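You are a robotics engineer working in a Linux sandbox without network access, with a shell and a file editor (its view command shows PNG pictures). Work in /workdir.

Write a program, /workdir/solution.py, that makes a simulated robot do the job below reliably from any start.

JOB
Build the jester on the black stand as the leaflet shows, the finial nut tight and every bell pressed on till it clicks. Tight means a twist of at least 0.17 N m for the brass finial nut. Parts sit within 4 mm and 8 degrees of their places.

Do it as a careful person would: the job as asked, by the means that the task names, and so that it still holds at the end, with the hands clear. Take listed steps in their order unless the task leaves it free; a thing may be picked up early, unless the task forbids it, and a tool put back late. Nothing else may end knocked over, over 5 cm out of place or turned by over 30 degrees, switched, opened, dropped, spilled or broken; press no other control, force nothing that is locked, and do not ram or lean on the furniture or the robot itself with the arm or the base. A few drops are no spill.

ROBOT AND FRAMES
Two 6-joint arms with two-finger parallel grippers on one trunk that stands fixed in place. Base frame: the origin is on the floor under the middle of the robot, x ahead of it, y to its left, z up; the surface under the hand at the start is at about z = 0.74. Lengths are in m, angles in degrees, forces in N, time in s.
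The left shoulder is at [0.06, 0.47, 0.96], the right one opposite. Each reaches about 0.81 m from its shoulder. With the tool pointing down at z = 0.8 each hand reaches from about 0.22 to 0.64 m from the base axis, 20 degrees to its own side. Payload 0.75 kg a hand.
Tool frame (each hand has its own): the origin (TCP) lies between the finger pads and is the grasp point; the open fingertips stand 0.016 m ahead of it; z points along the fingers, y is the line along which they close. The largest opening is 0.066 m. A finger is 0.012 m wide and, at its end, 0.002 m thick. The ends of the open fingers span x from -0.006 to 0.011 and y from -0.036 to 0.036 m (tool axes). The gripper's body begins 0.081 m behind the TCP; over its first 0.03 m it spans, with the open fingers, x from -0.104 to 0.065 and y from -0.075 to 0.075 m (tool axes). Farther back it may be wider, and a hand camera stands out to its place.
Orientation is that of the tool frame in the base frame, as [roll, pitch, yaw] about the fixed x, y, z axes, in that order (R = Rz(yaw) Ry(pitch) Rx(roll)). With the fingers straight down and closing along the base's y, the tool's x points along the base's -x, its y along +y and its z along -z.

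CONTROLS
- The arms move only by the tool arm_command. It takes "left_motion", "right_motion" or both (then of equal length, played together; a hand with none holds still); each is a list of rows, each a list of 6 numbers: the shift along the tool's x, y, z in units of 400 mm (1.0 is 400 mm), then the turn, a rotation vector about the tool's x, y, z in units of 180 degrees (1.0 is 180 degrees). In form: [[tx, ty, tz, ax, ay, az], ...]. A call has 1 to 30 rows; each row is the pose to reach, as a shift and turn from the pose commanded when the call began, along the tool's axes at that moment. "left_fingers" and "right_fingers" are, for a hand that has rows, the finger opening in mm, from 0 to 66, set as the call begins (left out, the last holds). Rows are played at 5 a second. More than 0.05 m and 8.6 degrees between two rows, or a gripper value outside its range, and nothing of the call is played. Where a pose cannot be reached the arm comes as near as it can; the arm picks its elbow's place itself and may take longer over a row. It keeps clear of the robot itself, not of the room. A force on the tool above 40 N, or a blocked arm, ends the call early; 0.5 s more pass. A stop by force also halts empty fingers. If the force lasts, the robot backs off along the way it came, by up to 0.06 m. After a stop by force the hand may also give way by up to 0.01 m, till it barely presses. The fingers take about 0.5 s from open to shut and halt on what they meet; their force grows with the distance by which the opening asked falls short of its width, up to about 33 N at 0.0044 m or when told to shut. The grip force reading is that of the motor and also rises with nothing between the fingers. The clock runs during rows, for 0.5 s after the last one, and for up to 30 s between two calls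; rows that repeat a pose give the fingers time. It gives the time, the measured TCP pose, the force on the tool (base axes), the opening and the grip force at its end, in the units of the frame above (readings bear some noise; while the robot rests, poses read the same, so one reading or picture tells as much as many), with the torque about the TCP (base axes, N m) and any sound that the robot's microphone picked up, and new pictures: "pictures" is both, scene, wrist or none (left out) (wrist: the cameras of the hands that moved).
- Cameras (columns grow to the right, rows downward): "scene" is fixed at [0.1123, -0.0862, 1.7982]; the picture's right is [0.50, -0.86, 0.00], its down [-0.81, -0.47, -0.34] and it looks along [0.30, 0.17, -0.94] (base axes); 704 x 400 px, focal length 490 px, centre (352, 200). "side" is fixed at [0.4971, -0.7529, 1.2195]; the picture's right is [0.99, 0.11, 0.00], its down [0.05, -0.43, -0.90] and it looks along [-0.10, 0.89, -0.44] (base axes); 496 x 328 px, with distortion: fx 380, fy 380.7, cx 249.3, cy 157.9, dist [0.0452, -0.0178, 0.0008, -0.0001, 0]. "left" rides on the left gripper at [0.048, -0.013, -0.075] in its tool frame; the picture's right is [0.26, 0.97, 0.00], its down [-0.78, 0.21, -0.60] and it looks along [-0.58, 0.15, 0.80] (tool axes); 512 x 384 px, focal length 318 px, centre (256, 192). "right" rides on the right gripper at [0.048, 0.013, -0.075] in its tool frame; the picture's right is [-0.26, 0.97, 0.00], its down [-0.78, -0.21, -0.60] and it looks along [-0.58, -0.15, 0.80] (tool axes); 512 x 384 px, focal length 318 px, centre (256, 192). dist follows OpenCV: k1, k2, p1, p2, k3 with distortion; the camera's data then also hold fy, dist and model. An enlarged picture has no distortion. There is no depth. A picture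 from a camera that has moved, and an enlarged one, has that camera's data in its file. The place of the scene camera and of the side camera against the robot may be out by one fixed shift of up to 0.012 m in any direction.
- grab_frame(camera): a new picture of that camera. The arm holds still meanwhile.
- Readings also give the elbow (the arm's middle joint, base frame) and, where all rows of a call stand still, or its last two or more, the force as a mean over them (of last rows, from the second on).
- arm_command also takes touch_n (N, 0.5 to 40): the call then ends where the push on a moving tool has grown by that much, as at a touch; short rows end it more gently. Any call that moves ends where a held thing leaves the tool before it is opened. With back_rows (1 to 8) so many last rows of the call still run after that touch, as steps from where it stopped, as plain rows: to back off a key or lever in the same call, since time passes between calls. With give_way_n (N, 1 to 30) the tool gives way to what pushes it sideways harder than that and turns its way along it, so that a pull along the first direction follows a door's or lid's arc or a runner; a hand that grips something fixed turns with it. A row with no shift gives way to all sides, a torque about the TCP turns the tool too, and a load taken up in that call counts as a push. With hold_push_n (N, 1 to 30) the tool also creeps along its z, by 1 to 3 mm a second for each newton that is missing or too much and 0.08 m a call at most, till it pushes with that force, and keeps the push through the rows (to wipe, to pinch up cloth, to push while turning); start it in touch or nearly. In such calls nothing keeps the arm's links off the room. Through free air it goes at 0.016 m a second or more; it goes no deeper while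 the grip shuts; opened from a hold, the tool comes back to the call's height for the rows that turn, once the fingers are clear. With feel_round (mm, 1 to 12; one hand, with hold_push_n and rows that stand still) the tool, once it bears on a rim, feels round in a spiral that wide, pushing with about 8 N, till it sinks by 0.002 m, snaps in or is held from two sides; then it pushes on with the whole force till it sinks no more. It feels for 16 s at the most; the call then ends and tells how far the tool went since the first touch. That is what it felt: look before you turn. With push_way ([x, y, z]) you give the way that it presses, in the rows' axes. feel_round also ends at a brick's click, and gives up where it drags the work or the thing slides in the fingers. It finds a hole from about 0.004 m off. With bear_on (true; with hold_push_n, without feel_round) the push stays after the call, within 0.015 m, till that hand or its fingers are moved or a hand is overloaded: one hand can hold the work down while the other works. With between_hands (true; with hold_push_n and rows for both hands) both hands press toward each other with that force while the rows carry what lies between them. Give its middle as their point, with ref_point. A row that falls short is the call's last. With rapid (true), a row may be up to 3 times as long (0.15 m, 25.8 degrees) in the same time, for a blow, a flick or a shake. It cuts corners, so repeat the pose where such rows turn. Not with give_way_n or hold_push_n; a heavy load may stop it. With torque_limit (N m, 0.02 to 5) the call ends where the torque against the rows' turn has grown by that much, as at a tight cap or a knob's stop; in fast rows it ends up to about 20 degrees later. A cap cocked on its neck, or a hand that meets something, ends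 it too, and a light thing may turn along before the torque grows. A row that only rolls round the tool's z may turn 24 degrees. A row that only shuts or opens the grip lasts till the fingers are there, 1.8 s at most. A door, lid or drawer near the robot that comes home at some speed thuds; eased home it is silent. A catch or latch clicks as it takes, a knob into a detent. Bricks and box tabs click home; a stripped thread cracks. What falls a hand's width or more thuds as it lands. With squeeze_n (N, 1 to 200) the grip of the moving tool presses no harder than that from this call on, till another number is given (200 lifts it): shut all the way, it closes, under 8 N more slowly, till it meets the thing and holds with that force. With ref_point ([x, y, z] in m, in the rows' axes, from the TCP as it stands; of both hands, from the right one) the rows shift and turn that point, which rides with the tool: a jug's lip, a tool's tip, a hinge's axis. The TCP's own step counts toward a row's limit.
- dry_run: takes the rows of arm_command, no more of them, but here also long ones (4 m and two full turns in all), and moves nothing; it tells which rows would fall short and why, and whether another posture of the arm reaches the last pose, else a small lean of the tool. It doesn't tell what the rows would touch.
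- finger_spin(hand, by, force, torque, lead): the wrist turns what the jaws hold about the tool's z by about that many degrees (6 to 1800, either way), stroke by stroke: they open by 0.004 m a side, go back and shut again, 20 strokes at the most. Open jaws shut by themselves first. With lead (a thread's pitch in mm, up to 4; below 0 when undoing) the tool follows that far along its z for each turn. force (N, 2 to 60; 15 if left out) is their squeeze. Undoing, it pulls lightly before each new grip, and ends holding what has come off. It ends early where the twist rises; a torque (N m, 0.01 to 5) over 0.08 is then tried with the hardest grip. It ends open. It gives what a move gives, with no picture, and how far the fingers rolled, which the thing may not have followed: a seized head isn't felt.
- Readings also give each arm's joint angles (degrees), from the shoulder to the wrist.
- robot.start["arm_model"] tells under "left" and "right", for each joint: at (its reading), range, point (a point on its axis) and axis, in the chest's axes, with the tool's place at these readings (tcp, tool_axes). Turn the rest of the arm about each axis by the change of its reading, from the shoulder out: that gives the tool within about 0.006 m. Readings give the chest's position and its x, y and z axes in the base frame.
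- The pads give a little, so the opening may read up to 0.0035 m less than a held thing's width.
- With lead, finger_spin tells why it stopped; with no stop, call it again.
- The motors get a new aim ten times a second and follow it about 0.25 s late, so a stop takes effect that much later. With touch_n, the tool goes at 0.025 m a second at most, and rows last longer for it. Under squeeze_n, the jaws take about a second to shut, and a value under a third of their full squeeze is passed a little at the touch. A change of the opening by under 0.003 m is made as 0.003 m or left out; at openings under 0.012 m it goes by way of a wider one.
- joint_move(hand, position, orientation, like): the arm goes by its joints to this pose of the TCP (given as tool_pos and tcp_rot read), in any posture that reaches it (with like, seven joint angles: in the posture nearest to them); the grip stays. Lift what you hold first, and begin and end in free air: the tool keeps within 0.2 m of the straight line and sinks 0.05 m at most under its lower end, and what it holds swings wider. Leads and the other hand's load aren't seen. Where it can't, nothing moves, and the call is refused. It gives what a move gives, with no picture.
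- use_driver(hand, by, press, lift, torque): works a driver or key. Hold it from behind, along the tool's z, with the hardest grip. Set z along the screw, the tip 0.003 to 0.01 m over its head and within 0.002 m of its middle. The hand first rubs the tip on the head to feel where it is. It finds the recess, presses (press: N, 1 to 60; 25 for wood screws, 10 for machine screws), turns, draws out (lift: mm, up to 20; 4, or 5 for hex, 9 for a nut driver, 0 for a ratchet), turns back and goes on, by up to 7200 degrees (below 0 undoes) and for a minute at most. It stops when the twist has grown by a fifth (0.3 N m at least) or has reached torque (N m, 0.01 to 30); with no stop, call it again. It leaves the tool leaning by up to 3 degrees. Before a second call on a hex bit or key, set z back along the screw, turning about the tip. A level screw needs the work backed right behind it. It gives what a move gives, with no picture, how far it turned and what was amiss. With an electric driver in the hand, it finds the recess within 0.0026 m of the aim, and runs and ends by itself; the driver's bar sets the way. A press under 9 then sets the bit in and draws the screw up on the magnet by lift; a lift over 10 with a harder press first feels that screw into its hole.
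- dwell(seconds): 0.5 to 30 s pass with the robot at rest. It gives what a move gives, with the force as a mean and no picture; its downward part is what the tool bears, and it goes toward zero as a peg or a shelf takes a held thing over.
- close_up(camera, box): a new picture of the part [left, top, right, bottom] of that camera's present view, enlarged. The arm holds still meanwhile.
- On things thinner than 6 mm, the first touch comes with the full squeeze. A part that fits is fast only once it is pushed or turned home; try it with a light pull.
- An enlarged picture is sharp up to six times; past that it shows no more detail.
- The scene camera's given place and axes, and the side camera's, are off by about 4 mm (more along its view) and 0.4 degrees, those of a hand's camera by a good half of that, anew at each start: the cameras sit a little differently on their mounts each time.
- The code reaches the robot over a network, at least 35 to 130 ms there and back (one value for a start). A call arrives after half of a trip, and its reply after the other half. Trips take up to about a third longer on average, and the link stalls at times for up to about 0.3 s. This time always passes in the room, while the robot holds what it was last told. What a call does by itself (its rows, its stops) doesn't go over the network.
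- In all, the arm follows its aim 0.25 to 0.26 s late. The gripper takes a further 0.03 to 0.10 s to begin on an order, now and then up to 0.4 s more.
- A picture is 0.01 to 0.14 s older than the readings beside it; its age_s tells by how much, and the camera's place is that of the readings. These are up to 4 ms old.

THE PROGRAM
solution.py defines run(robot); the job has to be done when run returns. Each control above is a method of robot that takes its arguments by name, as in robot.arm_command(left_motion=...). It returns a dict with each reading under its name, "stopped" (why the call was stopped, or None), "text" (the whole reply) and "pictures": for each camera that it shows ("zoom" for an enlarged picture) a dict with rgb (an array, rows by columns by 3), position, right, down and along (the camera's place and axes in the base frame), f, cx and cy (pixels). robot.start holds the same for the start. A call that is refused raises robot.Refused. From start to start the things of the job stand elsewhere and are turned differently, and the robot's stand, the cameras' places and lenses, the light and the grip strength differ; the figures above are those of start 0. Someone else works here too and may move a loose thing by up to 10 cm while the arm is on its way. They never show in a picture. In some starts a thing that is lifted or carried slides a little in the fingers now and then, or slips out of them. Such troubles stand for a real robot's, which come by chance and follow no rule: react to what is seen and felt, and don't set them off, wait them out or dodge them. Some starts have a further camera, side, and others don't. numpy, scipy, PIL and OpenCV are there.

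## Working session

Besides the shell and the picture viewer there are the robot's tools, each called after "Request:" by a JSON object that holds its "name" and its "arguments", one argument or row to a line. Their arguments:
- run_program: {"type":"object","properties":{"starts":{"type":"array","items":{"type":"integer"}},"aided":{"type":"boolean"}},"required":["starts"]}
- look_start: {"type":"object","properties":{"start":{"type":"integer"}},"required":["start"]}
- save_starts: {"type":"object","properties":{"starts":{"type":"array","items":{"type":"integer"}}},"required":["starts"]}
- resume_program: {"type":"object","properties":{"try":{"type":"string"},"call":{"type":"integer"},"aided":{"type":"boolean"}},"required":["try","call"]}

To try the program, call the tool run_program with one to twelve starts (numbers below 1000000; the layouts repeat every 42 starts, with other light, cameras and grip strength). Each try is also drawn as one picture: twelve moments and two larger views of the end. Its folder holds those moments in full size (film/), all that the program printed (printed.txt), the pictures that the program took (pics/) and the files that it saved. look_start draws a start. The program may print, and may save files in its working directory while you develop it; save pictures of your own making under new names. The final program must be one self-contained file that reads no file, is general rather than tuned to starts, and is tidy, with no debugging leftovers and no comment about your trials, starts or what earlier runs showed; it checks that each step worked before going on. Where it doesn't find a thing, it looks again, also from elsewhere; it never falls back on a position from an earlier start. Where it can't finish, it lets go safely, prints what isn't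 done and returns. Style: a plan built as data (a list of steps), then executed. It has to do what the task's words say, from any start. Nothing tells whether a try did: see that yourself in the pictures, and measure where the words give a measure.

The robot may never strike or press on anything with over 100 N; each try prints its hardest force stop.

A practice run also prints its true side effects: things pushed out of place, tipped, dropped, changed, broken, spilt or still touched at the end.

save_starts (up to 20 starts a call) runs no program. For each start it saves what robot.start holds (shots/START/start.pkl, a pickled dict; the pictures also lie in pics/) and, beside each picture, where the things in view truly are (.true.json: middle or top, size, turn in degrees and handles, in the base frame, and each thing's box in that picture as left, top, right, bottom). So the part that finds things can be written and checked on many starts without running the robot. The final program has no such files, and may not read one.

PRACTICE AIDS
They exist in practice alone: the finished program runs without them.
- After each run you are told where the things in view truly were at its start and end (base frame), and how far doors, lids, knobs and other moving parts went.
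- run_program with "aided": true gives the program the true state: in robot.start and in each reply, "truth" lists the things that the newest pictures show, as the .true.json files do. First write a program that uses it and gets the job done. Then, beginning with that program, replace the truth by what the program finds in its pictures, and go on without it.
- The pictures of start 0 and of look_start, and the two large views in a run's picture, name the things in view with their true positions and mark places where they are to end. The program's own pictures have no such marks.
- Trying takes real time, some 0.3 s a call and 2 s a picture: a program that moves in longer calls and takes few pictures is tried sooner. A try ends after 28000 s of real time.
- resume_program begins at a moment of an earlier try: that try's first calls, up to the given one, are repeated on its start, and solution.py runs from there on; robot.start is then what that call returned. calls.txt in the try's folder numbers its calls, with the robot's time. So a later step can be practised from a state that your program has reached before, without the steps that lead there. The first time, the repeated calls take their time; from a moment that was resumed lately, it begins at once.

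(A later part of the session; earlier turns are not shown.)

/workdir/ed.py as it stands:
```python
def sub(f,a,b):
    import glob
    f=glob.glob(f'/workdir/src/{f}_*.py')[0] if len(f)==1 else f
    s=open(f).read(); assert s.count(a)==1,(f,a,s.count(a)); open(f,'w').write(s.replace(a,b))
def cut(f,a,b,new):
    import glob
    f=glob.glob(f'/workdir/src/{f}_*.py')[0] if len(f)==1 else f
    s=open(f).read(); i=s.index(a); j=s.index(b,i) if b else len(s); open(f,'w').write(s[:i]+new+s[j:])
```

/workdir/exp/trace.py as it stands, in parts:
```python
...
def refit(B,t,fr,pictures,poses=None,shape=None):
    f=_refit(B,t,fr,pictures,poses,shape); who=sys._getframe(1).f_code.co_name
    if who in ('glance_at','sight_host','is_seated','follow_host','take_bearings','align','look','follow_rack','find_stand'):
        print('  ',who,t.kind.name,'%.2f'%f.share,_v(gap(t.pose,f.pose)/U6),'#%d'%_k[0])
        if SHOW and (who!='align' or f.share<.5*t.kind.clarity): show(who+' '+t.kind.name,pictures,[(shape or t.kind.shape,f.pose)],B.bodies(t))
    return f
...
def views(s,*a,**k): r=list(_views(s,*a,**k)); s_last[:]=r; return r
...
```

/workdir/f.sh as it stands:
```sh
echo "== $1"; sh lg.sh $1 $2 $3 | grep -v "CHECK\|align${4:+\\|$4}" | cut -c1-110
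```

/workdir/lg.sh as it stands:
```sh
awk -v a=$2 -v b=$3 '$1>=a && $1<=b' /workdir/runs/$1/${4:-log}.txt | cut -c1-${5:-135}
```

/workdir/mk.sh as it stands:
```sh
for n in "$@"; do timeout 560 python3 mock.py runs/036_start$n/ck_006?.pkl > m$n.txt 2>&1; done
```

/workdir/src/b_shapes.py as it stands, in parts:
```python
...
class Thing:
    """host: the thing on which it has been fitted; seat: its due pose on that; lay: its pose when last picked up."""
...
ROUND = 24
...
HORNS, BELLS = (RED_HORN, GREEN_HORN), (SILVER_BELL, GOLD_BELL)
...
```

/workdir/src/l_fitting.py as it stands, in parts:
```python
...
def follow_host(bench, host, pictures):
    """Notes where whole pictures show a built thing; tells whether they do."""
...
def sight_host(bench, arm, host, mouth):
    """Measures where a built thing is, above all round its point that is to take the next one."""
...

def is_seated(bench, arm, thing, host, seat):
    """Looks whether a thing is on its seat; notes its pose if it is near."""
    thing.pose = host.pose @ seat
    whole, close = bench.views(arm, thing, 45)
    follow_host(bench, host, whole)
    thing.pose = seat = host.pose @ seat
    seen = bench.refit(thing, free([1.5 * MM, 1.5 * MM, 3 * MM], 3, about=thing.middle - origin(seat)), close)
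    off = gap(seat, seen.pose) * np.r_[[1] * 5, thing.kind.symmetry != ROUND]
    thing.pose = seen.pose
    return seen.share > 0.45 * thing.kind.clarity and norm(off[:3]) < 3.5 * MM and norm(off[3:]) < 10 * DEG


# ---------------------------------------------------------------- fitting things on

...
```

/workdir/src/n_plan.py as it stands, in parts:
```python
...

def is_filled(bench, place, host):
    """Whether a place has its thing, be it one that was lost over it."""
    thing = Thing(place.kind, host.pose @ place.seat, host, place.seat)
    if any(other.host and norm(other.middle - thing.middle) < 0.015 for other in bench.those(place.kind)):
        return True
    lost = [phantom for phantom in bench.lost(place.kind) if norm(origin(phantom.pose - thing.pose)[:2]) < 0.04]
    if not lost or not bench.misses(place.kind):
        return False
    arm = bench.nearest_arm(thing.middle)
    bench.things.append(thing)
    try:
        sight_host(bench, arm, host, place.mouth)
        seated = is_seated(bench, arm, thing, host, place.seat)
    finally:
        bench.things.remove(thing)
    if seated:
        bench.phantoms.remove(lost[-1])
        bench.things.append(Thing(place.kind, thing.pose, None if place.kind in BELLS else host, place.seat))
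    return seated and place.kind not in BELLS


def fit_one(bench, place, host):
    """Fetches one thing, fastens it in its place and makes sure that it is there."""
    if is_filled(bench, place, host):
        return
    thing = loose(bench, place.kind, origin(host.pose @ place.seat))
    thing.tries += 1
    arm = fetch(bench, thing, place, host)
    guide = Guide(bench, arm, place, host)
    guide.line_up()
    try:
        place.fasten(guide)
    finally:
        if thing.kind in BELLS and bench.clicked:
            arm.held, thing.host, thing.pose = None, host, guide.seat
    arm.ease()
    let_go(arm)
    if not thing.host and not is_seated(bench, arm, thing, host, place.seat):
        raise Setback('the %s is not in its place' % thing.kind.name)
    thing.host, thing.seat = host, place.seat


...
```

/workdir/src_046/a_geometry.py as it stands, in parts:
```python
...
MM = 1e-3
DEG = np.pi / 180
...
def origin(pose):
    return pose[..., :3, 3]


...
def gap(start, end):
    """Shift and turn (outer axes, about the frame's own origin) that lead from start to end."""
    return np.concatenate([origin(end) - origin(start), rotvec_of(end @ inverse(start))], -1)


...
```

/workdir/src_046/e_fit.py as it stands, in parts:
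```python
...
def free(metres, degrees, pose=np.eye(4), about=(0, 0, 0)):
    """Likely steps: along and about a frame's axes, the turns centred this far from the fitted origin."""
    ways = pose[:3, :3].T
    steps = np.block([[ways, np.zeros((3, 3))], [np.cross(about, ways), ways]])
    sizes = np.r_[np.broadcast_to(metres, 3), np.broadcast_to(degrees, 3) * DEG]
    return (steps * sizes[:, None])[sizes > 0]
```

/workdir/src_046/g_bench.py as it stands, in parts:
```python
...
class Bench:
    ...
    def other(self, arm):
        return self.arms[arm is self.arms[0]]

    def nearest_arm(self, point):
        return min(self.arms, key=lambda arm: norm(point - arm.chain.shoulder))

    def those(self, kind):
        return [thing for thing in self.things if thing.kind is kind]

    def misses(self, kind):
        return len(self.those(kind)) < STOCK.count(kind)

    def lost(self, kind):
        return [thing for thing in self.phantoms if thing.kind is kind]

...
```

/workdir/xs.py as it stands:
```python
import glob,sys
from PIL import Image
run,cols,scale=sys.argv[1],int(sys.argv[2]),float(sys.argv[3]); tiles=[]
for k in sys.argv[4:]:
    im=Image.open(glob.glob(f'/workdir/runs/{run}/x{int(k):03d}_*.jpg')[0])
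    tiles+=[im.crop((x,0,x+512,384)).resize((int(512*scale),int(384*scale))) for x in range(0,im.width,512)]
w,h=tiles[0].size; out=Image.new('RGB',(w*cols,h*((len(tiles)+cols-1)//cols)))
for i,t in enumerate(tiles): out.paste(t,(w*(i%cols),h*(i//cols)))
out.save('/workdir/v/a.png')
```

```bash
cd /workdir && ls runs/047_start64 | grep ck_ | tail -30; tail -60 runs/047_start64/log.txt | cut -c1-220; cat exp/o.py | head -120
```

```text
ck_0291.pkl.t
ck_0355.pkl
ck_0355.pkl.t
ck_0422.pkl
ck_0422.pkl.t
ck_0493.pkl
ck_0493.pkl.t
ck_0563.pkl
ck_0563.pkl.t
ck_0634.pkl
ck_0634.pkl.t
ck_0696.pkl
ck_0696.pkl.t
ck_0770.pkl
ck_0770.pkl.t
ck_1149.pkl
ck_1149.pkl.t
ck_1278.pkl
ck_1278.pkl.t
ck_1301s.pkl
ck_1360s.pkl
ck_1457s.pkl
ck_1535s.pkl
ck_1607s.pkl
ck_1680s.pkl
ck_1768s.pkl
ck_1858s.pkl
ck_1931s.pkl
ck_2004s.pkl
ck_2078s.pkl
1768 Setback: the red horn is not where it was
1768 CHECKPOINT 1768 setback
1768   free_hands
1772 FIT red horn t 3259 real 3126
1782    follow_host crown 0.33 [0.5 -0.6 -0.7 -1.0 -0.0 -0.6] #270
1782    sight_host crown 0.68 [-0.1 -0.0 0.0 0.0 -0.0 -0.1] #271
1782    sight_host crown 0.69 [-0.0 -0.0 0.0 -0.0 -0.1 -7.6] #272
1790    follow_host crown 0.28 [-0.2 0.6 0.4 0.9 0.1 0.2] #273
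1790    is_seated red horn 0.61 [0.2 -0.1 7.0 2.5 1.9 0.3] #274
1790   look_for
1858    inspect red horn 0.19 [792.6 15.9 766.8] moved 0.0 tilt 66 #275
1858 Setback: the red horn is not where it was
1858 CHECKPOINT 1858 setback
1858   free_hands
1862 FIT red horn t 3444 real 3277
1870    follow_host crown 0.39 [1.0 -0.0 -0.5 -0.3 -0.6 0.0] #276
1870    sight_host crown 0.80 [-0.5 -0.2 0.2 0.0 0.0 0.0] #277
1870    sight_host crown 0.80 [-0.5 -0.2 0.3 0.0 -0.0 0.0] #278
1878    follow_host crown 0.43 [-0.3 -0.4 -0.3 -0.9 0.6 -0.4] #279
1878    is_seated red horn 0.58 [0.2 0.0 6.7 3.9 2.6 -0.1] #280
1878   look_for
1931    inspect red horn 0.10 [777.4 27.5 772.5] moved 0.0 tilt 87 #281
1931 Setback: the red horn is not where it was
1931 CHECKPOINT 1931 setback
1931   free_hands
1935 FIT red horn t 3610 real 3388
1944    follow_host crown 0.31 [0.2 0.2 -0.1 0.4 -0.2 0.3] #282
1944    sight_host crown 0.70 [0.0 -0.0 -0.1 0.0 -0.0 0.5] #283
1944    sight_host crown 0.72 [0.0 -0.0 -0.1 -0.0 -0.1 -7.6] #284
1953    follow_host crown 0.17 [-0.5 -0.3 0.2 0.1 0.9 -0.8] #285
1953    is_seated red horn 0.61 [-0.3 -0.1 7.4 3.5 2.5 -0.4] #286
1953   look_for
2004    inspect red horn 0.03 [766.9 218.8 893.5] moved 0.0 tilt 57 #287
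2004 Setback: the red horn is not where it was
2004 CHECKPOINT 2004 setback
2004   free_hands
2008 FIT red horn t 3770 real 3495
2016    follow_host crown 0.34 [0.1 0.0 0.1 0.4 0.1 -0.6] #288
2016    sight_host crown 0.61 [-0.1 -0.1 -0.0 -0.0 0.0 0.2] #289
2016    sight_host crown 0.61 [-0.0 -0.1 -0.1 -0.0 0.0 0.1] #290
2026    follow_host crown 0.25 [-0.2 -0.3 -0.0 -0.2 0.3 -0.5] #291
2026    is_seated red horn 0.58 [0.5 0.2 7.1 3.4 1.8 0.9] #292
2026   look_for
2078    inspect red horn 0.05 [771.6 38.5 767.1] moved 0.0 tilt 62 #293
2078 Setback: the red horn is not where it was
2078 CHECKPOINT 2078 setback
2078   free_hands
2082 FIT red horn t 3930 real 3598
2090    follow_host crown 0.41 [0.5 0.5 -0.0 0.2 -0.5 0.4] #294
2090    sight_host crown 0.77 [-0.1 -0.1 0.1 0.0 0.0 0.3] #295
2090    sight_host crown 0.77 [-0.1 -0.1 0.1 -0.0 -0.0 0.3] #296
2098    follow_host crown 0.26 [-0.2 -0.4 -0.3 -0.3 0.3 -0.3] #297
2098    is_seated red horn 0.57 [-0.2 0.2 7.6 3.3 2.7 -0.3] #298
2098   look_for
2150    inspect red horn 0.07 [762.7 27.5 761.8] moved 0.0 tilt 31 #299
2150 Setback: the red horn is not where it was
2150   free_hands
2157 Not done: stand the horns in the crown
2157 Not done: press the gold bells on the horns
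2157 END real 3706 cpu 402
MAXSET=14
```

```bash
cd /workdir && cat b.sh; cat exp/trace.py; grep -l "is not in its place" runs/*/log.txt; cat ed.py
```

```text
cd /workdir; cat src/?_*.py exp/dev0.py "$@" > solution.py && python3 -c "import ast;ast.parse(open('solution.py').read())"
import sys
_R=[None]; _t0=time.time(); STOP=None; PROFILE=False; RESUMES={}; SHOW=True
_print0=print
def print(*a): _print0('%4d'%_R[0].n,*a)
def _v(x): return '['+' '.join('%.1f'%v for v in x)+']'
def _name(shape): return ([k.name for k in STOCK if k.shape is shape]+['?'])[0]
_fit=fit; _refit=Bench.refit
def refit(B,t,fr,pictures,poses=None,shape=None):
    f=_refit(B,t,fr,pictures,poses,shape); who=sys._getframe(1).f_code.co_name
    if who in ('glance_at','sight_host','is_seated','follow_host','take_bearings','align','look','follow_rack','find_stand'):
        print('  ',who,t.kind.name,'%.2f'%f.share,_v(gap(t.pose,f.pose)/U6),'#%d'%_k[0])
        if SHOW and (who!='align' or f.share<.5*t.kind.clarity): show(who+' '+t.kind.name,pictures,[(shape or t.kind.shape,f.pose)],B.bodies(t))
    return f
Bench.refit=refit
_views=Bench.views
def views(s,*a,**k): r=list(_views(s,*a,**k)); s_last[:]=r; return r
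s_last=[]; Bench.views=views
_inspect=inspect
def inspect(B,t):
    m=t.middle
    try: _inspect(B,t)
    finally:
      if s_last:
        f=_fit(*t.body,free(.1*MM,0),s_last[1],B.bodies(t),1); print('   inspect',t.kind.name,'%.2f'%f.share,_v(t.middle/MM),'moved %.1f tilt %.0f'%(norm(m-t.middle)/MM,np.arccos(min(1,t.pose[2,2]))/DEG),'#%d'%_k[0]); show('inspect',s_last[1],[t.body],B.bodies(t))
_cg=fit_grip
def fit_grip(B,a,ps):
    g=a.grip; t=a.held
    try: return _cg(B,a,ps)
    finally:
        sh=SLIT_BELLS.get(t.kind,t.kind.shape); f=_fit(sh,a.pose@a.grip,free(.1*MM,0),ps,B.bodies(t),1); d=shift(-PINCH)@a.grip@inverse(g)@shift(PINCH)
        print('   grip%d %.2f'%(len(ps),f.share),_v(gap(np.eye(4),d)/U6),'w %.1f'%(a.width/MM),'#%d'%_k[0]); show('grip',ps,[(sh,a.pose@a.grip)],B.bodies(t))
_tb=Guide.take_bearings
def _bear(s): _tb(s); print('   bearings',_v(s.miss/MM),'slip %.0f'%(s.slip/DEG),'vantages',len(s.vantages))
Guide.take_bearings=_bear
_wg=Guide.wriggle
def _wrig(s): r=_wg(s); print('    wriggle',r,_v(s.twist/DEG),_v(s.miss/MM)); return r
Guide.wriggle=_wrig
_fs=follow_face
def follow_face(B,a,h):
    S=B.those(STAND)[0]; p=S.pose; _fs(B,a,h); print('   follow_face',_v(gap(p,S.pose)/U6),'#%d'%_k[0]); show('stand',s_last[0],[t.body for t in B.things if t.host or t is S])
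_co=close_on
def close_on(B,a,t,g,*x):
    T=t.pose@g.frame; print('  take',a.side,t.kind.name,'cost %.1f w %.0f/%.0f lean %.0f tilt %.0f'%(g.cost,g.width/MM,g.opening/MM,np.arccos(-T[2,2])/DEG,np.arcsin(abs(T[2,1]))/DEG),_v(carry(g.frame,PINCH)/MM))
    _co(B,a,t,g,*x); print('   shut w %.1f'%(a.width/MM),_v((carry(a.grip@g.frame,FINGERTIP)-FINGERTIP)/MM))
_sink=Guide.sink
def sink(s,h,*a):
    m=s.miss; r=_sink(s,h,*a); print('   sink',_v(m/MM),'->',_v(s.miss/MM),r,'F',_v(s.arm.force),'lean %.0f'%(np.arccos(-s.arm.pose[2,2])/DEG)); return r
Guide.sink=sink
_press=Guide.press
def press(s,F): _press(s,F); print('    press',F,_v(s.miss/MM),'F',_v(s.arm.force))
Guide.press=press
def _wrap(name):
    f=globals()[name]
    def g(*a,**k): print(' ',name); return f(*a,**k)
    globals()[name]=g
for _n in ('relay','clear_neighbours','set_down','hand_over','look_for','free_hands','draw_out','find_stand'): _wrap(_n)
_af=open('arms.txt','w'); _note=Arm.note
def note(s,r):
    _note(s,r)
    if _R[0] and hasattr(s,'aim'): _af.write('%d %s q %s tip %s F %s w %.1f\n'%(_R[0].n,s.side[0],'['+' '.join('%.2f'%v for v in s.q/DEG)+']',_v(carry(s.pose,FINGERTIP)/MM),_v(s.force),s.width/MM)); _af.flush()
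Arm.note=note
_play=Arm.play
def play(s,*a,**k):
    _play(s,*a,**k); _af.write('      %s goal-q %s tipgoal %s\n'%(sys._getframe(1).f_code.co_name,'['+' '.join('%.2f'%v for v in (s.goal-s.q)/DEG)+']',_v(carry(s.chain.tool(s.goal),FINGERTIP)/MM)))
Arm.play=play
class Halt(Exception): pass
REALCAP=5400; _ps=persist
def persist(*a,**k):
    if time.time()-_t0>REALCAP and a[1].__name__!='stand_back': print('REALCAP'); raise Halt
    return _ps(*a,**k)
MAXSET=99; _fh=free_hands; _ns=[0]
def free_hands(B):
    if sys._getframe(1).f_code.co_name=='stand_back': return _fh(B)
    _ns[0]+=1
    _save(B,B.robot,'setback')
    if _ns[0]>MAXSET or time.time()-_t0>REALCAP: raise Halt
    _fh(B)
_fo=fit_one
def fit_one(B,place,host):
    if any(t.host and t.kind is place.kind and norm(origin(t.pose-host.pose@place.seat))<.01 for t in B.things): return
    if STOP and place.kind.name.endswith(STOP): raise Halt
    print('FIT',place.kind.name,'t %.0f real %.0f'%(B.arms[0].reply['t'],time.time()-_t0)); _fo(B,place,host); B.arms[0].fingers(None,1); save(B,B.robot,place.kind.name)
_st=screw_tight
def screw_tight(B,place,host):
    if not getattr(B,'tight',0): print('SCREW t %.0f real %.0f'%(B.arms[0].reply['t'],time.time()-_t0)); _st(B,place,host); B.tight=1; B.arms[0].fingers(None,1); save(B,B.robot,'tight')
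for _s in PLAN: _s.action=globals()[_s.action.__name__]
def _yaw(n): return ([t['yaw'] for t in _R[0].truth if n in t['name']]+[np.nan])[0]
_tl=Turner.look
def _look(s):
    sh=s.bench.shoot; ps=[]; s.bench.shoot=lambda *x: ps.append(sh(*x)) or ps[-1]
    try: h,t=_tl(s)
    finally: del s.bench.shoot; show('look',ps,[s.crown.body,s.nut.body],s.bench.bodies(s.crown,s.nut))
    print('   look %.0f lean %.0f h %.2f turned %.1f yaw %.1f'%(np.ptp(s.angles)/DEG,np.arcsin(s.grasp[0,2])/DEG,h/MM,t/DEG,azimuth(s.crown.pose[:3,0])/DEG),_v(origin(s.nut.pose)/MM),'TRUE nut %.1f crown %.1f stand %.1f'%(_yaw('nut'),_yaw('crown'),_yaw('stand')),'#%d'%(_k[0]-1)); return h,t
Turner.look=_look
_tf=Turner.feel
def _feel(s,p,e): r=_tf(s,p,e); print('   feel',p,' '.join('%.0f'%(100*t) for t in r)); return r
Turner.feel=_feel
_ex=Arm.exert
def _exert(s,q,p,F):
    m=carry(s.pose,PINCH); _ex(s,q,p,F)
    if sys._getframe(1).f_code.co_name not in ('press',): print('    push',_v(F[0]),_v((carry(s.pose,PINCH)-m)/MM),'F',_v(s.force))
Arm.exert=_exert
_sv,_ms,_run,_Bench=survey,measure_stand,run,Bench
def survey(B):
    if not B.things: _sv(B); print('found',len(B.things))
def measure_stand(B):
    if not getattr(B,'measured',0): _ms(B); B.measured=1; B.arms[0].fingers(None,1); save(B,B.robot,'stand')
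def resumed(robot):
    import glob
    t=robot.start['t']; n=os.getcwd().split('_start')[-1]
    dt,f=min((abs(float(open(f).read())-t),f[:-2]) for f in glob.glob(f'/workdir/runs/*_start{n}/ck_*.pkl.t'))
    print('RESUME',f,dt); assert dt<3
    globals()['RESUME']=f; return restore(robot)
_save=save
def save(B,robot,name): _save(B,robot,name); open(f'ck_{robot.n:04d}.pkl.t','w').write(str(B.arms[0].reply['t']))
def run(robot):
    robot=_R[0]=Spy(robot)
    if robot.start['t']>0:
        B=resumed(robot); Bench.__init__=lambda s,r: s.__dict__.update({'setbacks':0,'dice':np.random.default_rng(0),**B.__dict__})
    import cProfile,pstats; pr=cProfile.Profile(time.process_time)
    if PROFILE: pr.enable()
    try: _run(robot)
    except Halt: pass
    except Exception: print(traceback.format_exc()); raise
    print('END real %.0f cpu %.0f'%(time.time()-_t0,time.process_time()))
    if PROFILE: pr.disable(); pr.dump_stats('prof')
runs/019_start1/log.txt
runs/036_start11/log.txt
runs/037_start50/log.txt
runs/039_start17/log.txt
runs/043_start88/log.txt
runs/046_start130/log.txt
runs/047_start35/log.txt
def sub(f,a,b):
    import glob
    f=glob.glob(f'/workdir/src/{f}_*.py')[0] if len(f)==1 else f
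    s=open(f).read(); assert s.count(a)==1,(f,a,s.count(a)); open(f,'w').write(s.replace(a,b))
def cut(f,a,b,new):
    import glob
    f=glob.glob(f'/workdir/src/{f}_*.py')[0] if len(f)==1 else f
    s=open(f).read(); i=s.index(a); j=s.index(b,i) if b else len(s); open(f,'w').write(s[:i]+new+s[j:])
```

```bash
cd /workdir && grep -h "is not in its place" runs/*/log.txt; cat exp/dev0.py; sh f.sh 047_start64 1380 1480 | cut -c1-170 | tail -70; grep -n "^ *145[5-9]\|^145[5-9]" runs/047_start64/calls.txt | cut -c1-200
```

```text
 281 Setback: the silver bell is not in its place
1536 Setback: the red horn is not in its place
 158 Setback: the ruff is not in its place
 781 Setback: the nut is not in its place
 644 Setback: the head is not in its place
 573 Setback: the head is not in its place
 625 Setback: the head is not in its place
import re,pickle,builtins,time,os,traceback
from PIL import Image
np.set_printoptions(linewidth=200,suppress=True,precision=2)
_lf=open('log.txt','w')
def print(*a): builtins.print(*a,file=_lf,flush=True)
def fmt(T): return np.r_[origin(T)/MM,Rotation.from_matrix(T[:3,:3]).as_euler('xyz',degrees=True)]
U6=np.array([MM]*3+[DEG]*3)
class Spy:
    def __init__(s,r): s.r=r; s.n=0; s.truth=[]; s.start=r.start; s.Refused=r.Refused
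    def __getattr__(s,k):
        def f(**a):
            s.n+=1; o=getattr(s.r,k)(**a); s.truth=o.get('truth') or s.truth
            for l in o['text'].split('\n'):
                if re.search('heard|sound|click|thud|crack|stopped|left the|slip|short|reach',l,re.I): print('   >>',s.n,l[:260])
            return o
        return f
_k=[0]
def show(name,pics,bodies,others=()):
    ims=[]
    for pic in pics:
        im=np.clip(pic.rgb,0,255).astype(np.uint8).copy()
        for i,(sh,po) in enumerate(bodies):
            e=Edges(pic,sh,po,list(others)+[b for j,b in enumerate(bodies) if j!=i],1.2*MM)
            b,m=e.pulls(np.zeros(len(e.uv)),0.25*MM)
            for (u,v),w in zip(e.uv,b): cv2.circle(im,(int(u*16),int(v*16)),14,(0,255,0) if w>.3 else (255,0,255),-1,cv2.LINE_AA,4)
        cv2.putText(im,f'{_k[0]} {name}',(4,18),0,.6,(255,255,0),2); ims.append(cv2.resize(im,(512,384)))
    Image.fromarray(np.hstack(ims)).save(f'x{_k[0]:03d}_{name.split()[0]}.jpg',quality=90); _k[0]+=1
class _P(pickle.Pickler):
    def persistent_id(s,o):
        if isinstance(o,Spy): return 'robot'
        if isinstance(o,(Kind,Shape,type)):
            for k,v in globals().items():
                if v is o: return k
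def save(obj,robot,name):
    with open(f'ck_{robot.n:04d}{"s"*(name=="setback")}.pkl','wb') as f: _P(f).dump((obj,robot.start,robot.n))
    print('CHECKPOINT',robot.n,name)
def restore(robot):
    import glob
    t=robot.start['t']
    for f in sorted(glob.glob('/workdir/runs/*/ck_*.pkl'),key=os.path.getmtime,reverse=True):
        if RESUME in f:
            class U(pickle.Unpickler):
                def persistent_load(s,k): return robot if k=='robot' else globals()[k]
            obj,robot.start,robot.n=U(open(f,'rb')).load(); return obj
== 047_start64
1386    inspect red horn 0.64 [397.7 -94.9 757.7] moved 0.4 tilt 59 #229
1397    follow_host crown 0.44 [0.1 -0.3 -0.1 -0.2 -0.0 -0.2] #230
1397    sight_host crown 0.67 [-0.1 0.1 0.0 0.0 0.0 0.2] #231
1397    sight_host crown 0.67 [-0.1 0.1 0.1 0.0 -0.0 0.2] #232
1397   take right red horn cost 0.3 w 16/25 lean 17 tilt 12 [5.7 0.1 23.2]
1404    glance_at red horn 0.57 [-0.3 -0.4 0.5 -0.0 0.5 -0.1] #233
1409    glance_at red horn 0.58 [-0.3 -0.5 0.5 -0.2 0.6 0.0] #234
1411    shut w 16.0 [-1.4 0.0 -0.6]
1414    grip1 0.57 [-0.6 0.2 -0.2 -2.4 -0.4 0.9] w 16.0 #235
1414   hand_over
1417    grip1 0.58 [-0.0 0.1 0.1 0.2 0.1 -0.0] w 16.0 #236
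1417   take left red horn cost 0.8 w 13/21 lean 47 tilt 18 [27.8 0.1 41.8]
1422    glance_at red horn 0.63 [0.7 0.6 -0.5 3.1 -0.9 -1.6] #237
1425    glance_at red horn 0.56 [1.4 -0.6 1.7 0.8 0.8 -0.3] #238
1427    shut w 11.6 [0.8 -0.0 -0.1]
1430    grip1 0.56 [0.0 -0.7 1.7 -3.6 -6.4 -0.9] w 11.6 #239
1438    grip1 0.60 [-0.5 0.0 1.1 1.1 -1.9 1.0] w 11.2 #240
1449    grip3 0.46 [-1.4 0.3 2.1 2.7 2.7 1.7] w 11.2 #243
1449    take_bearings crown 0.56 [-0.6 0.6 0.4 0.0 -0.0 -0.1] #244
1449    take_bearings crown 0.56 [-0.7 0.6 0.4 0.0 0.0 0.0] #245
1449    bearings [0.5 -1.1 29.0] slip 4 vantages 2
1457    >> 1457 stopped in row 3 (left hand): the held thing left the tool; the commanded pose is now the meas
1457 Setback: the left arm was stopped: stopped in row 3 (left hand): the held thing left the tool; the comman
1457   free_hands
1463 FIT red horn t 2595 real 2577
1475    follow_host crown 0.45 [0.3 -2.1 -0.8 0.4 -0.4 2.7] #246
1475    sight_host crown 0.73 [-0.3 -0.3 0.0 0.0 0.0 -0.0] #247
1475    sight_host crown 0.72 [-0.3 -0.3 0.0 0.0 -0.0 -0.1] #248
1455:1455 2582.2 s arm_command
1456:1456 2584.2 s arm_command
1457:1457 2586.0 s arm_command
1458:1458 2587.4 s arm_command
1459:1459 2588.8 s arm_command
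```

```bash
cd /workdir && cp -r src src_047 && python3 - <<'E'
from ed import *
cut('l','def is_seated','# ---------------------------------------------------------------- fitting things on','''def sight_seat(bench, arm, thing, host, seat):
    """Notes the pose of a thing that should be on its seat; tells whether it is near there, and whether it is home."""
    thing.pose = host.pose @ seat
    whole, close = bench.views(arm, thing, 45)
    follow_host(bench, host, whole)
    thing.pose = seat = host.pose @ seat
    seen = bench.refit(thing, free([1.5 * MM, 1.5 * MM, 3 * MM], 3, about=thing.middle - origin(seat)), close)
    off = gap(seat, seen.pose) * np.r_[[1] * 5, thing.kind.symmetry != ROUND]
    thing.pose, near = seen.pose, seen.share > 0.45 * thing.kind.clarity
    return near, near and norm(off[:3]) < 3.5 * MM and norm(off[3:]) < 10 * DEG


''')
cut('n','def is_filled','def fit_one','''def is_filled(bench, place, host):
    """Whether a place has its thing. One that was lost over it may be home, or stuck there and to be taken again."""
    thing = Thing(place.kind, host.pose @ place.seat, host, place.seat)
    if any(other.host and norm(other.middle - thing.middle) < 0.015 for other in bench.those(place.kind)):
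        return True
    losses = sum(norm(origin(phantom.pose - thing.pose)[:2]) < 0.04 for phantom in bench.lost(place.kind))
    if not losses or not bench.misses(place.kind):
        return False
    arm = bench.nearest_arm(thing.middle)
    bench.things.append(thing)
    try:
        sight_host(bench, arm, host, place.mouth)
        near, home = sight_seat(bench, arm, thing, host, place.seat)
    finally:
        bench.things.remove(thing)
    fast = home and place.kind not in BELLS
    if home or near and losses < 3:
        bench.things.append(Thing(place.kind, thing.pose, host if fast else None, place.seat))
    return fast


''')
sub('n',"not is_seated(bench, arm, thing, host, place.seat):","not all(sight_seat(bench, arm, thing, host, place.seat)):")
sub('exp/trace.py',"'is_seated'","'sight_seat'")
sub('exp/trace.py',"**B.__dict__})\n","**B.__dict__})\n        if RESUME.endswith('s.pkl'): _fh(B)\n")
E
grep -n "is_seated" src/* exp/*.py mk.sh | head; sh f.sh 047_start170 1000 2400 | cut -c1-150 | grep -v "follow_host\|sight_host\|take_bearings\|press\|sink\|grip" | tail -90
```

```text
1396    inspect red horn 0.62 [688.0 -62.7 747.4] moved 0.4 tilt 90 #254
1396   clear_neighbours
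1396   relay
1396   take right red horn cost 7.4 w 17/36 lean 48 tilt 20 [0.8 3.9 5.0]
1402    glance_at red horn 0.66 [-0.0 -0.4 0.2 -0.1 -0.2 0.0] #255
1409    glance_at red horn 0.62 [0.5 -0.6 0.1 -0.1 0.1 0.0] #256
1410 Setback: the fingers do not get round the red horn
1410   free_hands
1416 FIT red horn t 2705 real 2763
1426    follow_rack rack 0.02 [-6.4 -2.6 0.0 0.0 0.0 2.7] #257
1435    follow_rack rack 0.05 [-3.7 13.0 0.0 0.0 0.0 -2.8] #258
1435    inspect red horn 0.39 [689.2 -62.3 747.4] moved 1.3 tilt 90 #259
1435   clear_neighbours
1435   relay
1435   take right red horn cost 7.4 w 17/36 lean 48 tilt 20 [0.8 3.9 5.0]
1440    glance_at red horn 0.00 [1.6 -0.8 0.1 -0.1 0.0 0.8] #260
1440 Setback: the red horn has moved
1440   free_hands
1444 FIT red horn t 2763 real 2810
1454    follow_rack rack 0.04 [-9.0 -2.5 0.0 0.0 0.0 -2.3] #261
1454    inspect red horn 0.45 [689.2 -62.4 747.6] moved 0.2 tilt 90 #262
1454   clear_neighbours
1454   relay
1454   take right red horn cost 4.0 w 17/24 lean 49 tilt 1 [0.7 3.6 5.0]
1460    glance_at red horn 0.01 [0.1 0.4 0.1 -0.1 -0.0 -0.1] #263
1460 Setback: the red horn has moved
1460   free_hands
1466 FIT red horn t 2800 real 2851
1477    follow_rack rack 0.03 [-6.9 -3.6 0.0 0.0 0.0 -0.7] #264
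1477    inspect red horn 0.54 [689.3 -62.3 747.3] moved 0.4 tilt 90 #265
1477   clear_neighbours
1477   relay
1477   take right red horn cost 7.4 w 17/36 lean 48 tilt 20 [0.8 3.9 5.0]
1482    glance_at red horn 0.00 [0.8 -0.3 0.1 -0.1 0.0 0.4] #266
1482 Setback: the red horn has moved
1482   free_hands
1488 FIT red horn t 2842 real 2883
1497    follow_rack rack 0.02 [1.7 6.1 0.0 0.0 0.0 6.5] #267
1497    inspect red horn 0.46 [689.3 -62.1 747.3] moved 0.2 tilt 90 #268
1497   clear_neighbours
1497   relay
1497   take right red horn cost 7.4 w 17/36 lean 48 tilt 20 [0.8 3.9 5.0]
1502    glance_at red horn 0.01 [0.8 -0.2 0.1 -0.1 0.1 0.5] #269
1502 Setback: the red horn has moved
1502   free_hands
1508 FIT red horn t 2875 real 2915
1518    follow_rack rack 0.03 [-3.3 9.5 0.0 0.0 0.0 0.5] #270
1518    inspect red horn 0.53 [689.2 -62.4 747.6] moved 0.4 tilt 90 #271
1518   clear_neighbours
1518   relay
1518 Setback: neither hand can get hold of the red horn
1518   free_hands
1522 FIT red horn t 2903 real 2933
1530    follow_rack rack 0.02 [-2.6 7.7 0.0 0.0 0.0 1.7] #272
1530    inspect red horn 0.48 [689.1 -62.2 747.6] moved 0.2 tilt 90 #273
1530   clear_neighbours
1530   relay
1530   take right red horn cost 7.4 w 17/36 lean 48 tilt 20 [0.8 3.9 5.0]
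1535    glance_at red horn 0.01 [0.1 -0.2 -0.0 -0.0 0.1 0.2] #274
1535 Setback: the red horn has moved
1535   free_hands
1541 FIT red horn t 2934 real 2964
1551    follow_rack rack 0.00 [8.9 1.0 0.0 0.0 0.0 2.3] #275
1551    inspect red horn 0.45 [689.1 -62.3 747.9] moved 0.3 tilt 90 #276
1551   clear_neighbours
1551   relay
1551   take right red horn cost 4.0 w 17/24 lean 49 tilt 1 [0.7 3.6 5.0]
1557    glance_at red horn 0.04 [-0.4 -0.0 -0.0 0.0 -0.0 -0.3] #277
1557 Setback: the red horn has moved
1557   free_hands
1563 FIT red horn t 2973 real 2997
1572    follow_rack rack 0.01 [-3.3 -4.8 0.0 0.0 0.0 -1.3] #278
1572    inspect red horn 0.59 [689.2 -62.1 747.5] moved 0.4 tilt 90 #279
1572   clear_neighbours
1572   relay
1572   take right red horn cost 7.4 w 17/36 lean 48 tilt 20 [0.8 3.9 5.0]
1577    glance_at red horn 0.05 [0.2 0.2 0.0 -0.2 0.2 0.8] #280
1577 Setback: the red horn has moved
1577   free_hands
1583 FIT red horn t 3009 real 3023
1593    follow_rack rack 0.02 [0.3 11.2 0.0 0.0 0.0 -3.3] #281
1593    inspect red horn 0.61 [689.3 -62.3 747.4] moved 0.2 tilt 90 #282
1593   clear_neighbours
1593   relay
1593   take right red horn cost 7.4 w 17/36 lean 48 tilt 20 [0.8 3.9 5.0]
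1598    glance_at red horn 0.04 [0.2 0.3 0.0 -0.0 0.1 0.3] #283
1598 Setback: the red horn has moved
1598   free_hands
1606 Not done: stand the horns in the crown
1606 END real 3056 cpu 249
```

View /workdir/runs/047_start170/film.png

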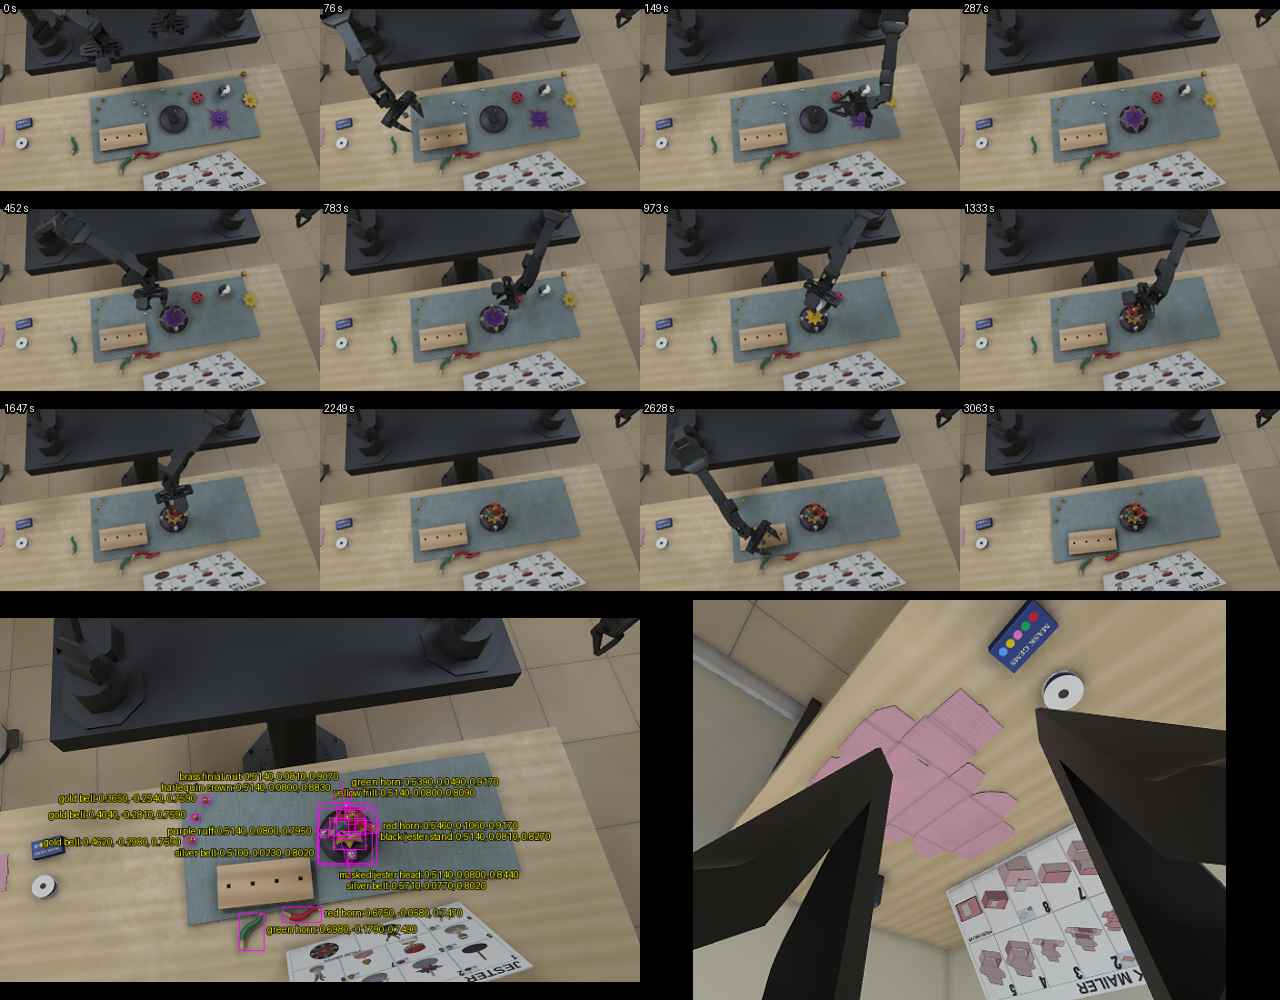

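```bash
cd /workdir && cat q46.py lib.py; ls runs/047_start170 | grep "ck_1\|ck_09" | tr '\n' ' '; sh f.sh 047_start170 900 1400 | cut -c1-150 | grep  "FIT\|inspect\|take \|relay\|clear_n\|Setback\|follow_rack\|shut" ; sed -n '/^def horn_grasps/,/^[A-Z_]* = Kind/p' src/b_shapes.py
```

```text
from lib import *
line=np.r_[horn_line(np.linspace(0,8,200))[0],np.outer(np.linspace(-20,0,41),Z)]
def desc(t,g,a):
    T=t.pose@g.frame; p=carry(g.frame,PINCH)/MM
    return 'w %.0f/%.0f lean %.0f tilt %.0f head %.0f at %s off %.1f gcost %.1f q %s'%(g.width/MM,g.opening/MM,np.arccos(-T[2,2])/DEG,np.arcsin(abs(T[2,1]))/DEG,azimuth(T[:3,2])/DEG,p,norm(line-p,axis=1).min(),g.cost,(a.chain.joints(T)/DEG).round())
if __name__=='__main__':
  for f in sys.argv[1:]:
    o=ck(f); B=o if isinstance(o,Bench) else o[0]
    B.dice=np.random.default_rng(0); B.whims=lambda n: np.zeros(n)
    for t in B.things:
      if t.kind in HORNS and not t.host:
        for B.setbacks in (0,2):
            c,g,a=easiest_pick(B,t); print(f[5:],t.kind.name,t.middle/MM,B.setbacks,'%.1f'%c,desc(t,g,a) if g else '')
import glob,pickle,sys,time,os
for _f in sorted(glob.glob('/workdir/src/?_*.py')): exec(compile(open(_f).read(),_f,'exec'))
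from mont import mont
from plot import panel
from PIL import Image
np.set_printoptions(linewidth=200,suppress=True,precision=2)
def load(f): return pickle.load(open(f,'rb'))
def readpose(r,h): return frame(Rotation.from_euler('xyz',r[h+'_tcp_rot'],degrees=True).as_rotvec(),r[h+'_tool_pos'])
def overlay(pic,bodies,others=(),scale=1,gain=1.):
    im=np.clip(pic.rgb*gain,0,255).astype(np.uint8).copy()
    if scale!=1: im=cv2.resize(im,None,fx=scale,fy=scale,interpolation=cv2.INTER_CUBIC)
    for i,(sh,po) in enumerate(bodies):
        e=Edges(pic,sh,po,list(others)+[b for j,b in enumerate(bodies) if j!=i],1.2*MM)
        b,m=e.pulls(np.zeros(len(e.uv)),0.25*MM)
        for (u,v),w in zip(e.uv,b):
            cv2.circle(im,(int(((u+.5)*scale-.5)*16),int(((v+.5)*scale-.5)*16)),14,(0,255,0) if w>.3 else (255,0,255),-1,cv2.LINE_AA,4)
    return im
def fmt(T): return np.r_[origin(T)/MM,Rotation.from_matrix(T[:3,:3]).as_euler('xyz',degrees=True)]
def sub(f,a,b):
    s=open(f).read(); assert a in s,(f,a); open(f,'w').write(s.replace(a,b))
class Dummy: pass
def ck(f):
    robot=Dummy()
    class U(pickle.Unpickler):
        def persistent_load(s,k): return robot if k=='robot' else globals()[k]
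    obj,robot.start,robot.n=U(open(glob.glob(f)[0],'rb')).load(); return obj
def survey_data(n):
    B,out,ds=ck(f'/workdir/runs/017_start{n}/ck_*'); pics=[]
    for side,q,q2,d in out:
        a=B.arms[side=='right']; a.q=q; B.other(a).q=q2
        p=Picture(d,a.pose@a.chain.lens,a.gain); p.hands=a.bodies()[:2]+B.other(a).bodies(); pics.append(p)
    return B,pics
STARTS=[0,1,2,4,7,9,10,12,14,16,17]
def view_data(n):
    B,out=ck(sorted(glob.glob(f'/workdir/runs/018_start{n}/ck_*'))[-1]); res=[]
    for i,g,ps in out:
        for p in ps: p.rgb=(p.data['rgb']*g).astype(np.float32)
        res.append((B.things[i],ps[:2],ps[2:]))
    return B,res
VS=[1,2,7,9,12,16,19]
import json
def run_pics(B,run,lo,hi):
    out=[]
    for f in sorted(glob.glob(f'/workdir/runs/{run}/pics/*_*.png')):
        b=os.path.basename(f)[:-4]; k,side=int(b.split('_')[0]),b.split('_')[1]
        if lo<=k<=hi and side in ('left','right'):
            d=json.load(open(f[:-4]+'.json')); d['rgb']=np.array(Image.open(f).convert('RGB')); a=B.arms[side=='right']
            q=a.chain.read_joints(stated_pose(d)@inverse(a.chain.mount)); p=Picture(d,a.chain.predict(q)[0],a.gain); p.hands=a.bodies(q,.066)[:2]+B.other(a).bodies(); p.k=k; out.append(p)
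    return out
def pic_file(run,call):
    L=[l.split() for l in open(f'/workdir/runs/{run}/calls.txt')]; ks=[int(l[0]) for l in L if l[3] in('grab_frame','close_up')]
    fs=sorted(glob.glob(f'/workdir/runs/{run}/pics/*.png'),key=lambda f:int(os.path.basename(f).split('_')[0]))
    return fs[ks.index(max(k for k in ks if k<=call))-len(ks)]
def pic_at(B,a,run,call):
    f=pic_file(run,call); d=json.load(open(f[:-4]+'.json')); d['rgb']=np.array(Image.open(f).convert('RGB'))
    a.q=a.chain.read_joints(stated_pose(d)@inverse(a.chain.mount)); p=Picture(d,a.pose@a.chain.lens,a.gain); p.hands=a.bodies()[:2]; return p
def pics_of_calls(B,run,lo,hi):
    ks=[int(l.split()[0]) for l in open(f'/workdir/runs/{run}/calls.txt') if l.split()[3]=='grab_frame']
    n=[int(os.path.basename(pic_file(run,k)).split('_')[0]) for k in ks if lo<=k<=hi]
    return run_pics(B,run,min(n),max(n))
ck_1004.pkl ck_1004.pkl.t ck_1122.pkl ck_1122.pkl.t ck_1164s.pkl ck_1253s.pkl ck_1362.pkl ck_1362.pkl.t ck_1372s.pkl ck_1384s.pkl ck_1410s.pkl ck_1440s.pkl ck_1460s.pkl ck_1482s.pkl ck_1502s.pkl ck_1518s.pkl ck_1535s.pkl ck_1557s.pkl ck_1577s.pkl 1015 FIT green horn t 1916 real 2066
1025    inspect green horn 0.59 [578.0 -418.9 747.1] moved 3.4 tilt 90 #197
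1036   take right green horn cost 0.5 w 17/27 lean 12 tilt 1 [2.0 -0.6 16.4]
1052    shut w 16.4 [-2.1 0.0 0.0]
1058   take left green horn cost 0.5 w 13/22 lean 29 tilt 26 [22.1 0.1 37.9]
1073    shut w 13.2 [-0.9 0.0 0.3]
1122 FIT red horn t 2133 real 2247
1132    follow_rack rack 0.73 [-0.0 0.1 0.0 0.0 0.0 -0.2] #214
1132    inspect red horn 0.58 [673.2 -109.4 756.1] moved 0.3 tilt 90 #215
1132   clear_neighbours
1140    inspect green horn 0.60 [707.9 -183.4 750.9] moved 0.9 tilt 87 #216
1148    follow_rack rack 0.67 [0.5 -0.3 0.0 0.0 0.0 -0.0] #217
1156    follow_rack rack 0.67 [0.0 -0.0 0.0 0.0 0.0 -0.0] #218
1164    follow_rack rack 0.67 [-0.1 -0.1 0.0 0.0 0.0 0.0] #219
1164    inspect red horn 0.30 [688.0 -54.4 738.0] moved 0.0 tilt 25 #220
1164 Setback: the red horn is not where it was
1168 FIT red horn t 2205 real 2310
1193    follow_rack rack 0.73 [0.1 -0.1 0.0 0.0 0.0 -0.0] #221
1202    follow_rack rack 0.72 [0.0 0.3 0.0 0.0 0.0 0.1] #222
1202    inspect red horn 0.67 [682.2 -59.8 754.2] moved 13.6 tilt 109 #223
1202   clear_neighbours
1211    follow_rack rack 0.75 [-0.2 -0.1 0.0 0.0 0.0 -0.1] #224
1211    inspect red horn 0.57 [673.3 -109.2 756.3] moved 0.3 tilt 90 #225
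1211   relay
1211   take right red horn cost 3.7 w 17/25 lean 37 tilt 25 [-2.4 -3.3 7.9]
1225    shut w 16.1 [-0.4 -0.0 0.7]
1244    follow_rack rack 0.70 [0.4 0.0 0.0 0.0 0.0 0.1] #229
1253    follow_rack rack 0.70 [0.0 -0.4 0.0 0.0 0.0 -0.0] #230
1253    inspect red horn 0.62 [688.1 -63.1 747.6] moved 9.4 tilt 90 #231
1253   relay
1253 Setback: neither hand can get hold of the red horn
1257 FIT red horn t 2396 real 2469
1265    inspect red horn 0.71 [414.0 -72.9 756.6] moved 1.8 tilt 90 #232
1275   take right red horn cost 0.5 w 16/26 lean 8 tilt 2 [5.3 0.6 23.4]
1291    shut w 16.3 [0.6 -0.0 0.0]
1297   take left red horn cost 0.7 w 13/21 lean 38 tilt 38 [28.0 -0.2 41.4]
1309    shut w 11.9 [-0.5 -0.0 -0.5]
1362 FIT red horn t 2610 real 2656
1372    follow_rack rack 0.61 [-0.3 0.4 0.0 0.0 0.0 -0.0] #249
1372    inspect red horn 0.64 [688.1 -62.7 747.4] moved 0.5 tilt 90 #250
1372   clear_neighbours
1372   relay
1372 Setback: neither hand can get hold of the red horn
1376 FIT red horn t 2634 real 2682
1384    follow_rack rack 0.75 [0.3 -0.2 0.0 0.0 0.0 0.0] #251
1384    inspect red horn 0.65 [688.2 -62.7 747.7] moved 0.3 tilt 90 #252
1384   clear_neighbours
1384   relay
1384 Setback: neither hand can get hold of the red horn
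1388 FIT red horn t 2654 real 2706
1396    follow_rack rack 0.69 [-0.3 0.1 0.0 0.0 0.0 0.0] #253
1396    inspect red horn 0.62 [688.0 -62.7 747.4] moved 0.4 tilt 90 #254
1396   clear_neighbours
1396   relay
1396   take right red horn cost 7.4 w 17/36 lean 48 tilt 20 [0.8 3.9 5.0]
def horn_grasps(places, skews, depths, slack):
    """Across the horn at places along it (below 0: its tenon), so many degrees askew and mm past its middle."""
    line, _, girths = horn_line(np.linspace(0, 8, 31))
    line, girths = np.r_[line, np.outer([-3, -7, -11, -15], Z)], np.r_[girths, [4.7] * 4]
    roll, pitch, flip = lattice(range(0, 360, 12), range(-60, 61, 10), [0, 180]).T * DEG
    found = []
    for u, skew, depth in itertools.product(places, skews, depths):
        (middle,), (way,), (radius,) = horn_line([u]) if u > 0 else ([-11 * Z], [Z], [4.1])
        depth += 2.5 * (u < 0)
        tips = (axes(way, Y, np.cross(way, Y), middle * MM) @ turn(X, roll) @ tool_axes(skew * DEG, pitch, flip)
                @ shift((depth - 2.5 * abs(np.sin(pitch)))[:, None] * MM * Z))
        x, y, z = np.moveaxis(carry(inverse(tips), line * MM), -1, 0) / MM
        outside = np.hypot(np.maximum(z, 0), np.maximum(abs(x) - 5 + 0.3 * np.minimum(z, 0), 0))
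        bulge = abs(y) + np.sqrt(np.maximum(girths ** 2 - outside ** 2, 0)) + 0.1 * np.minimum(z + 5, 0)
        excess = np.maximum(np.where(outside < girths, bulge, 0).max(1) - radius, 0)
        costs = pitch ** 2 + 0.5 * excess + 0.08 * (u - 2.8) ** 2 + ((5 - depth) / 3) ** 2
        columns = tips @ shift(-FINGERTIP), 0 * costs + 2 * MM * radius, 2 * MM * (radius + excess + slack), costs
        found.append([column[excess < 1.3 + 0.2 * abs(skew)] for column in columns])
    return Grasps(*map(np.concatenate, zip(*found)))


HORN_GRASPS = (horn_grasps(np.arange(0.8, 6.1, 0.75), [0], [5], 4),
               horn_grasps([-1, 0.7, 1.6, 2.5, 3.4, 4.3, 5.2, 6.1, 7], [-36, -18, 0, 18, 36], [3, 0.5], 2.2))
ROUND = 24
CLEAR_OF_NOSE = [*range(0, 91, 15), *range(180, 271, 15)]
LEAFLET = Kind('leaflet', leaflet_shape(), WHITE, 1, 0.6)
```

```bash
cd /workdir && python3 xs.py 047_start170 3 0.8 255 256 260 && grep "^140[0-9] r\|^141[0-6] r" runs/047_start170/arms.txt | cut -c1-150
```

```text
1400 r q [26.70 58.00 61.54 47.13 21.18 152.42] tip [672.1 -109.3 776.8] F [4.1 1.7 2.1] w 36.0
1403 r q [26.91 60.87 56.52 44.40 22.05 155.62] tip [682.2 -102.0 774.3] F [-13.6 -7.0 9.6] w 36.0
1404 r q [27.03 62.96 52.20 41.36 23.14 159.22] tip [690.6 -96.8 775.5] F [-11.5 -8.4 15.9] w 36.0
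1405 r q [27.23 62.84 52.40 40.53 22.86 160.09] tip [689.8 -96.2 775.3] F [-13.6 -8.4 17.3] w 36.0
1406 r q [27.06 62.66 52.84 42.20 23.01 158.62] tip [688.8 -96.6 775.4] F [-15.5 -10.5 20.6] w 36.0
1407 r q [27.18 62.80 52.57 40.80 22.79 159.78] tip [689.7 -96.8 774.9] F [-14.7 -9.6 22.4] w 36.0
1408 r q [27.01 62.66 52.85 42.11 22.48 158.72] tip [690.9 -97.7 776.3] F [-14.7 -10.4 24.1] w 36.0
1410 r q [27.51 67.54 42.77 36.04 25.59 165.75] tip [705.1 -83.9 778.9] F [-18.2 -12.5 25.6] w 36.0
1413 r q [27.55 67.71 42.36 35.96 25.44 165.51] tip [706.4 -83.1 780.1] F [-1.6 -2.1 4.6] w 36.0
1414 r q [27.55 67.69 42.20 35.83 25.70 165.13] tip [706.3 -82.8 780.9] F [-9.8 -4.5 3.6] w 46.0
1415 r q [26.29 56.03 60.58 47.48 21.79 151.90] tip [682.2 -107.8 807.5] F [12.7 5.4 -5.8] w 46.0
1416 r q [26.29 56.03 60.58 47.48 21.79 151.90] tip [682.2 -107.8 807.5] F [12.1 5.4 -5.7] w 46.0
```

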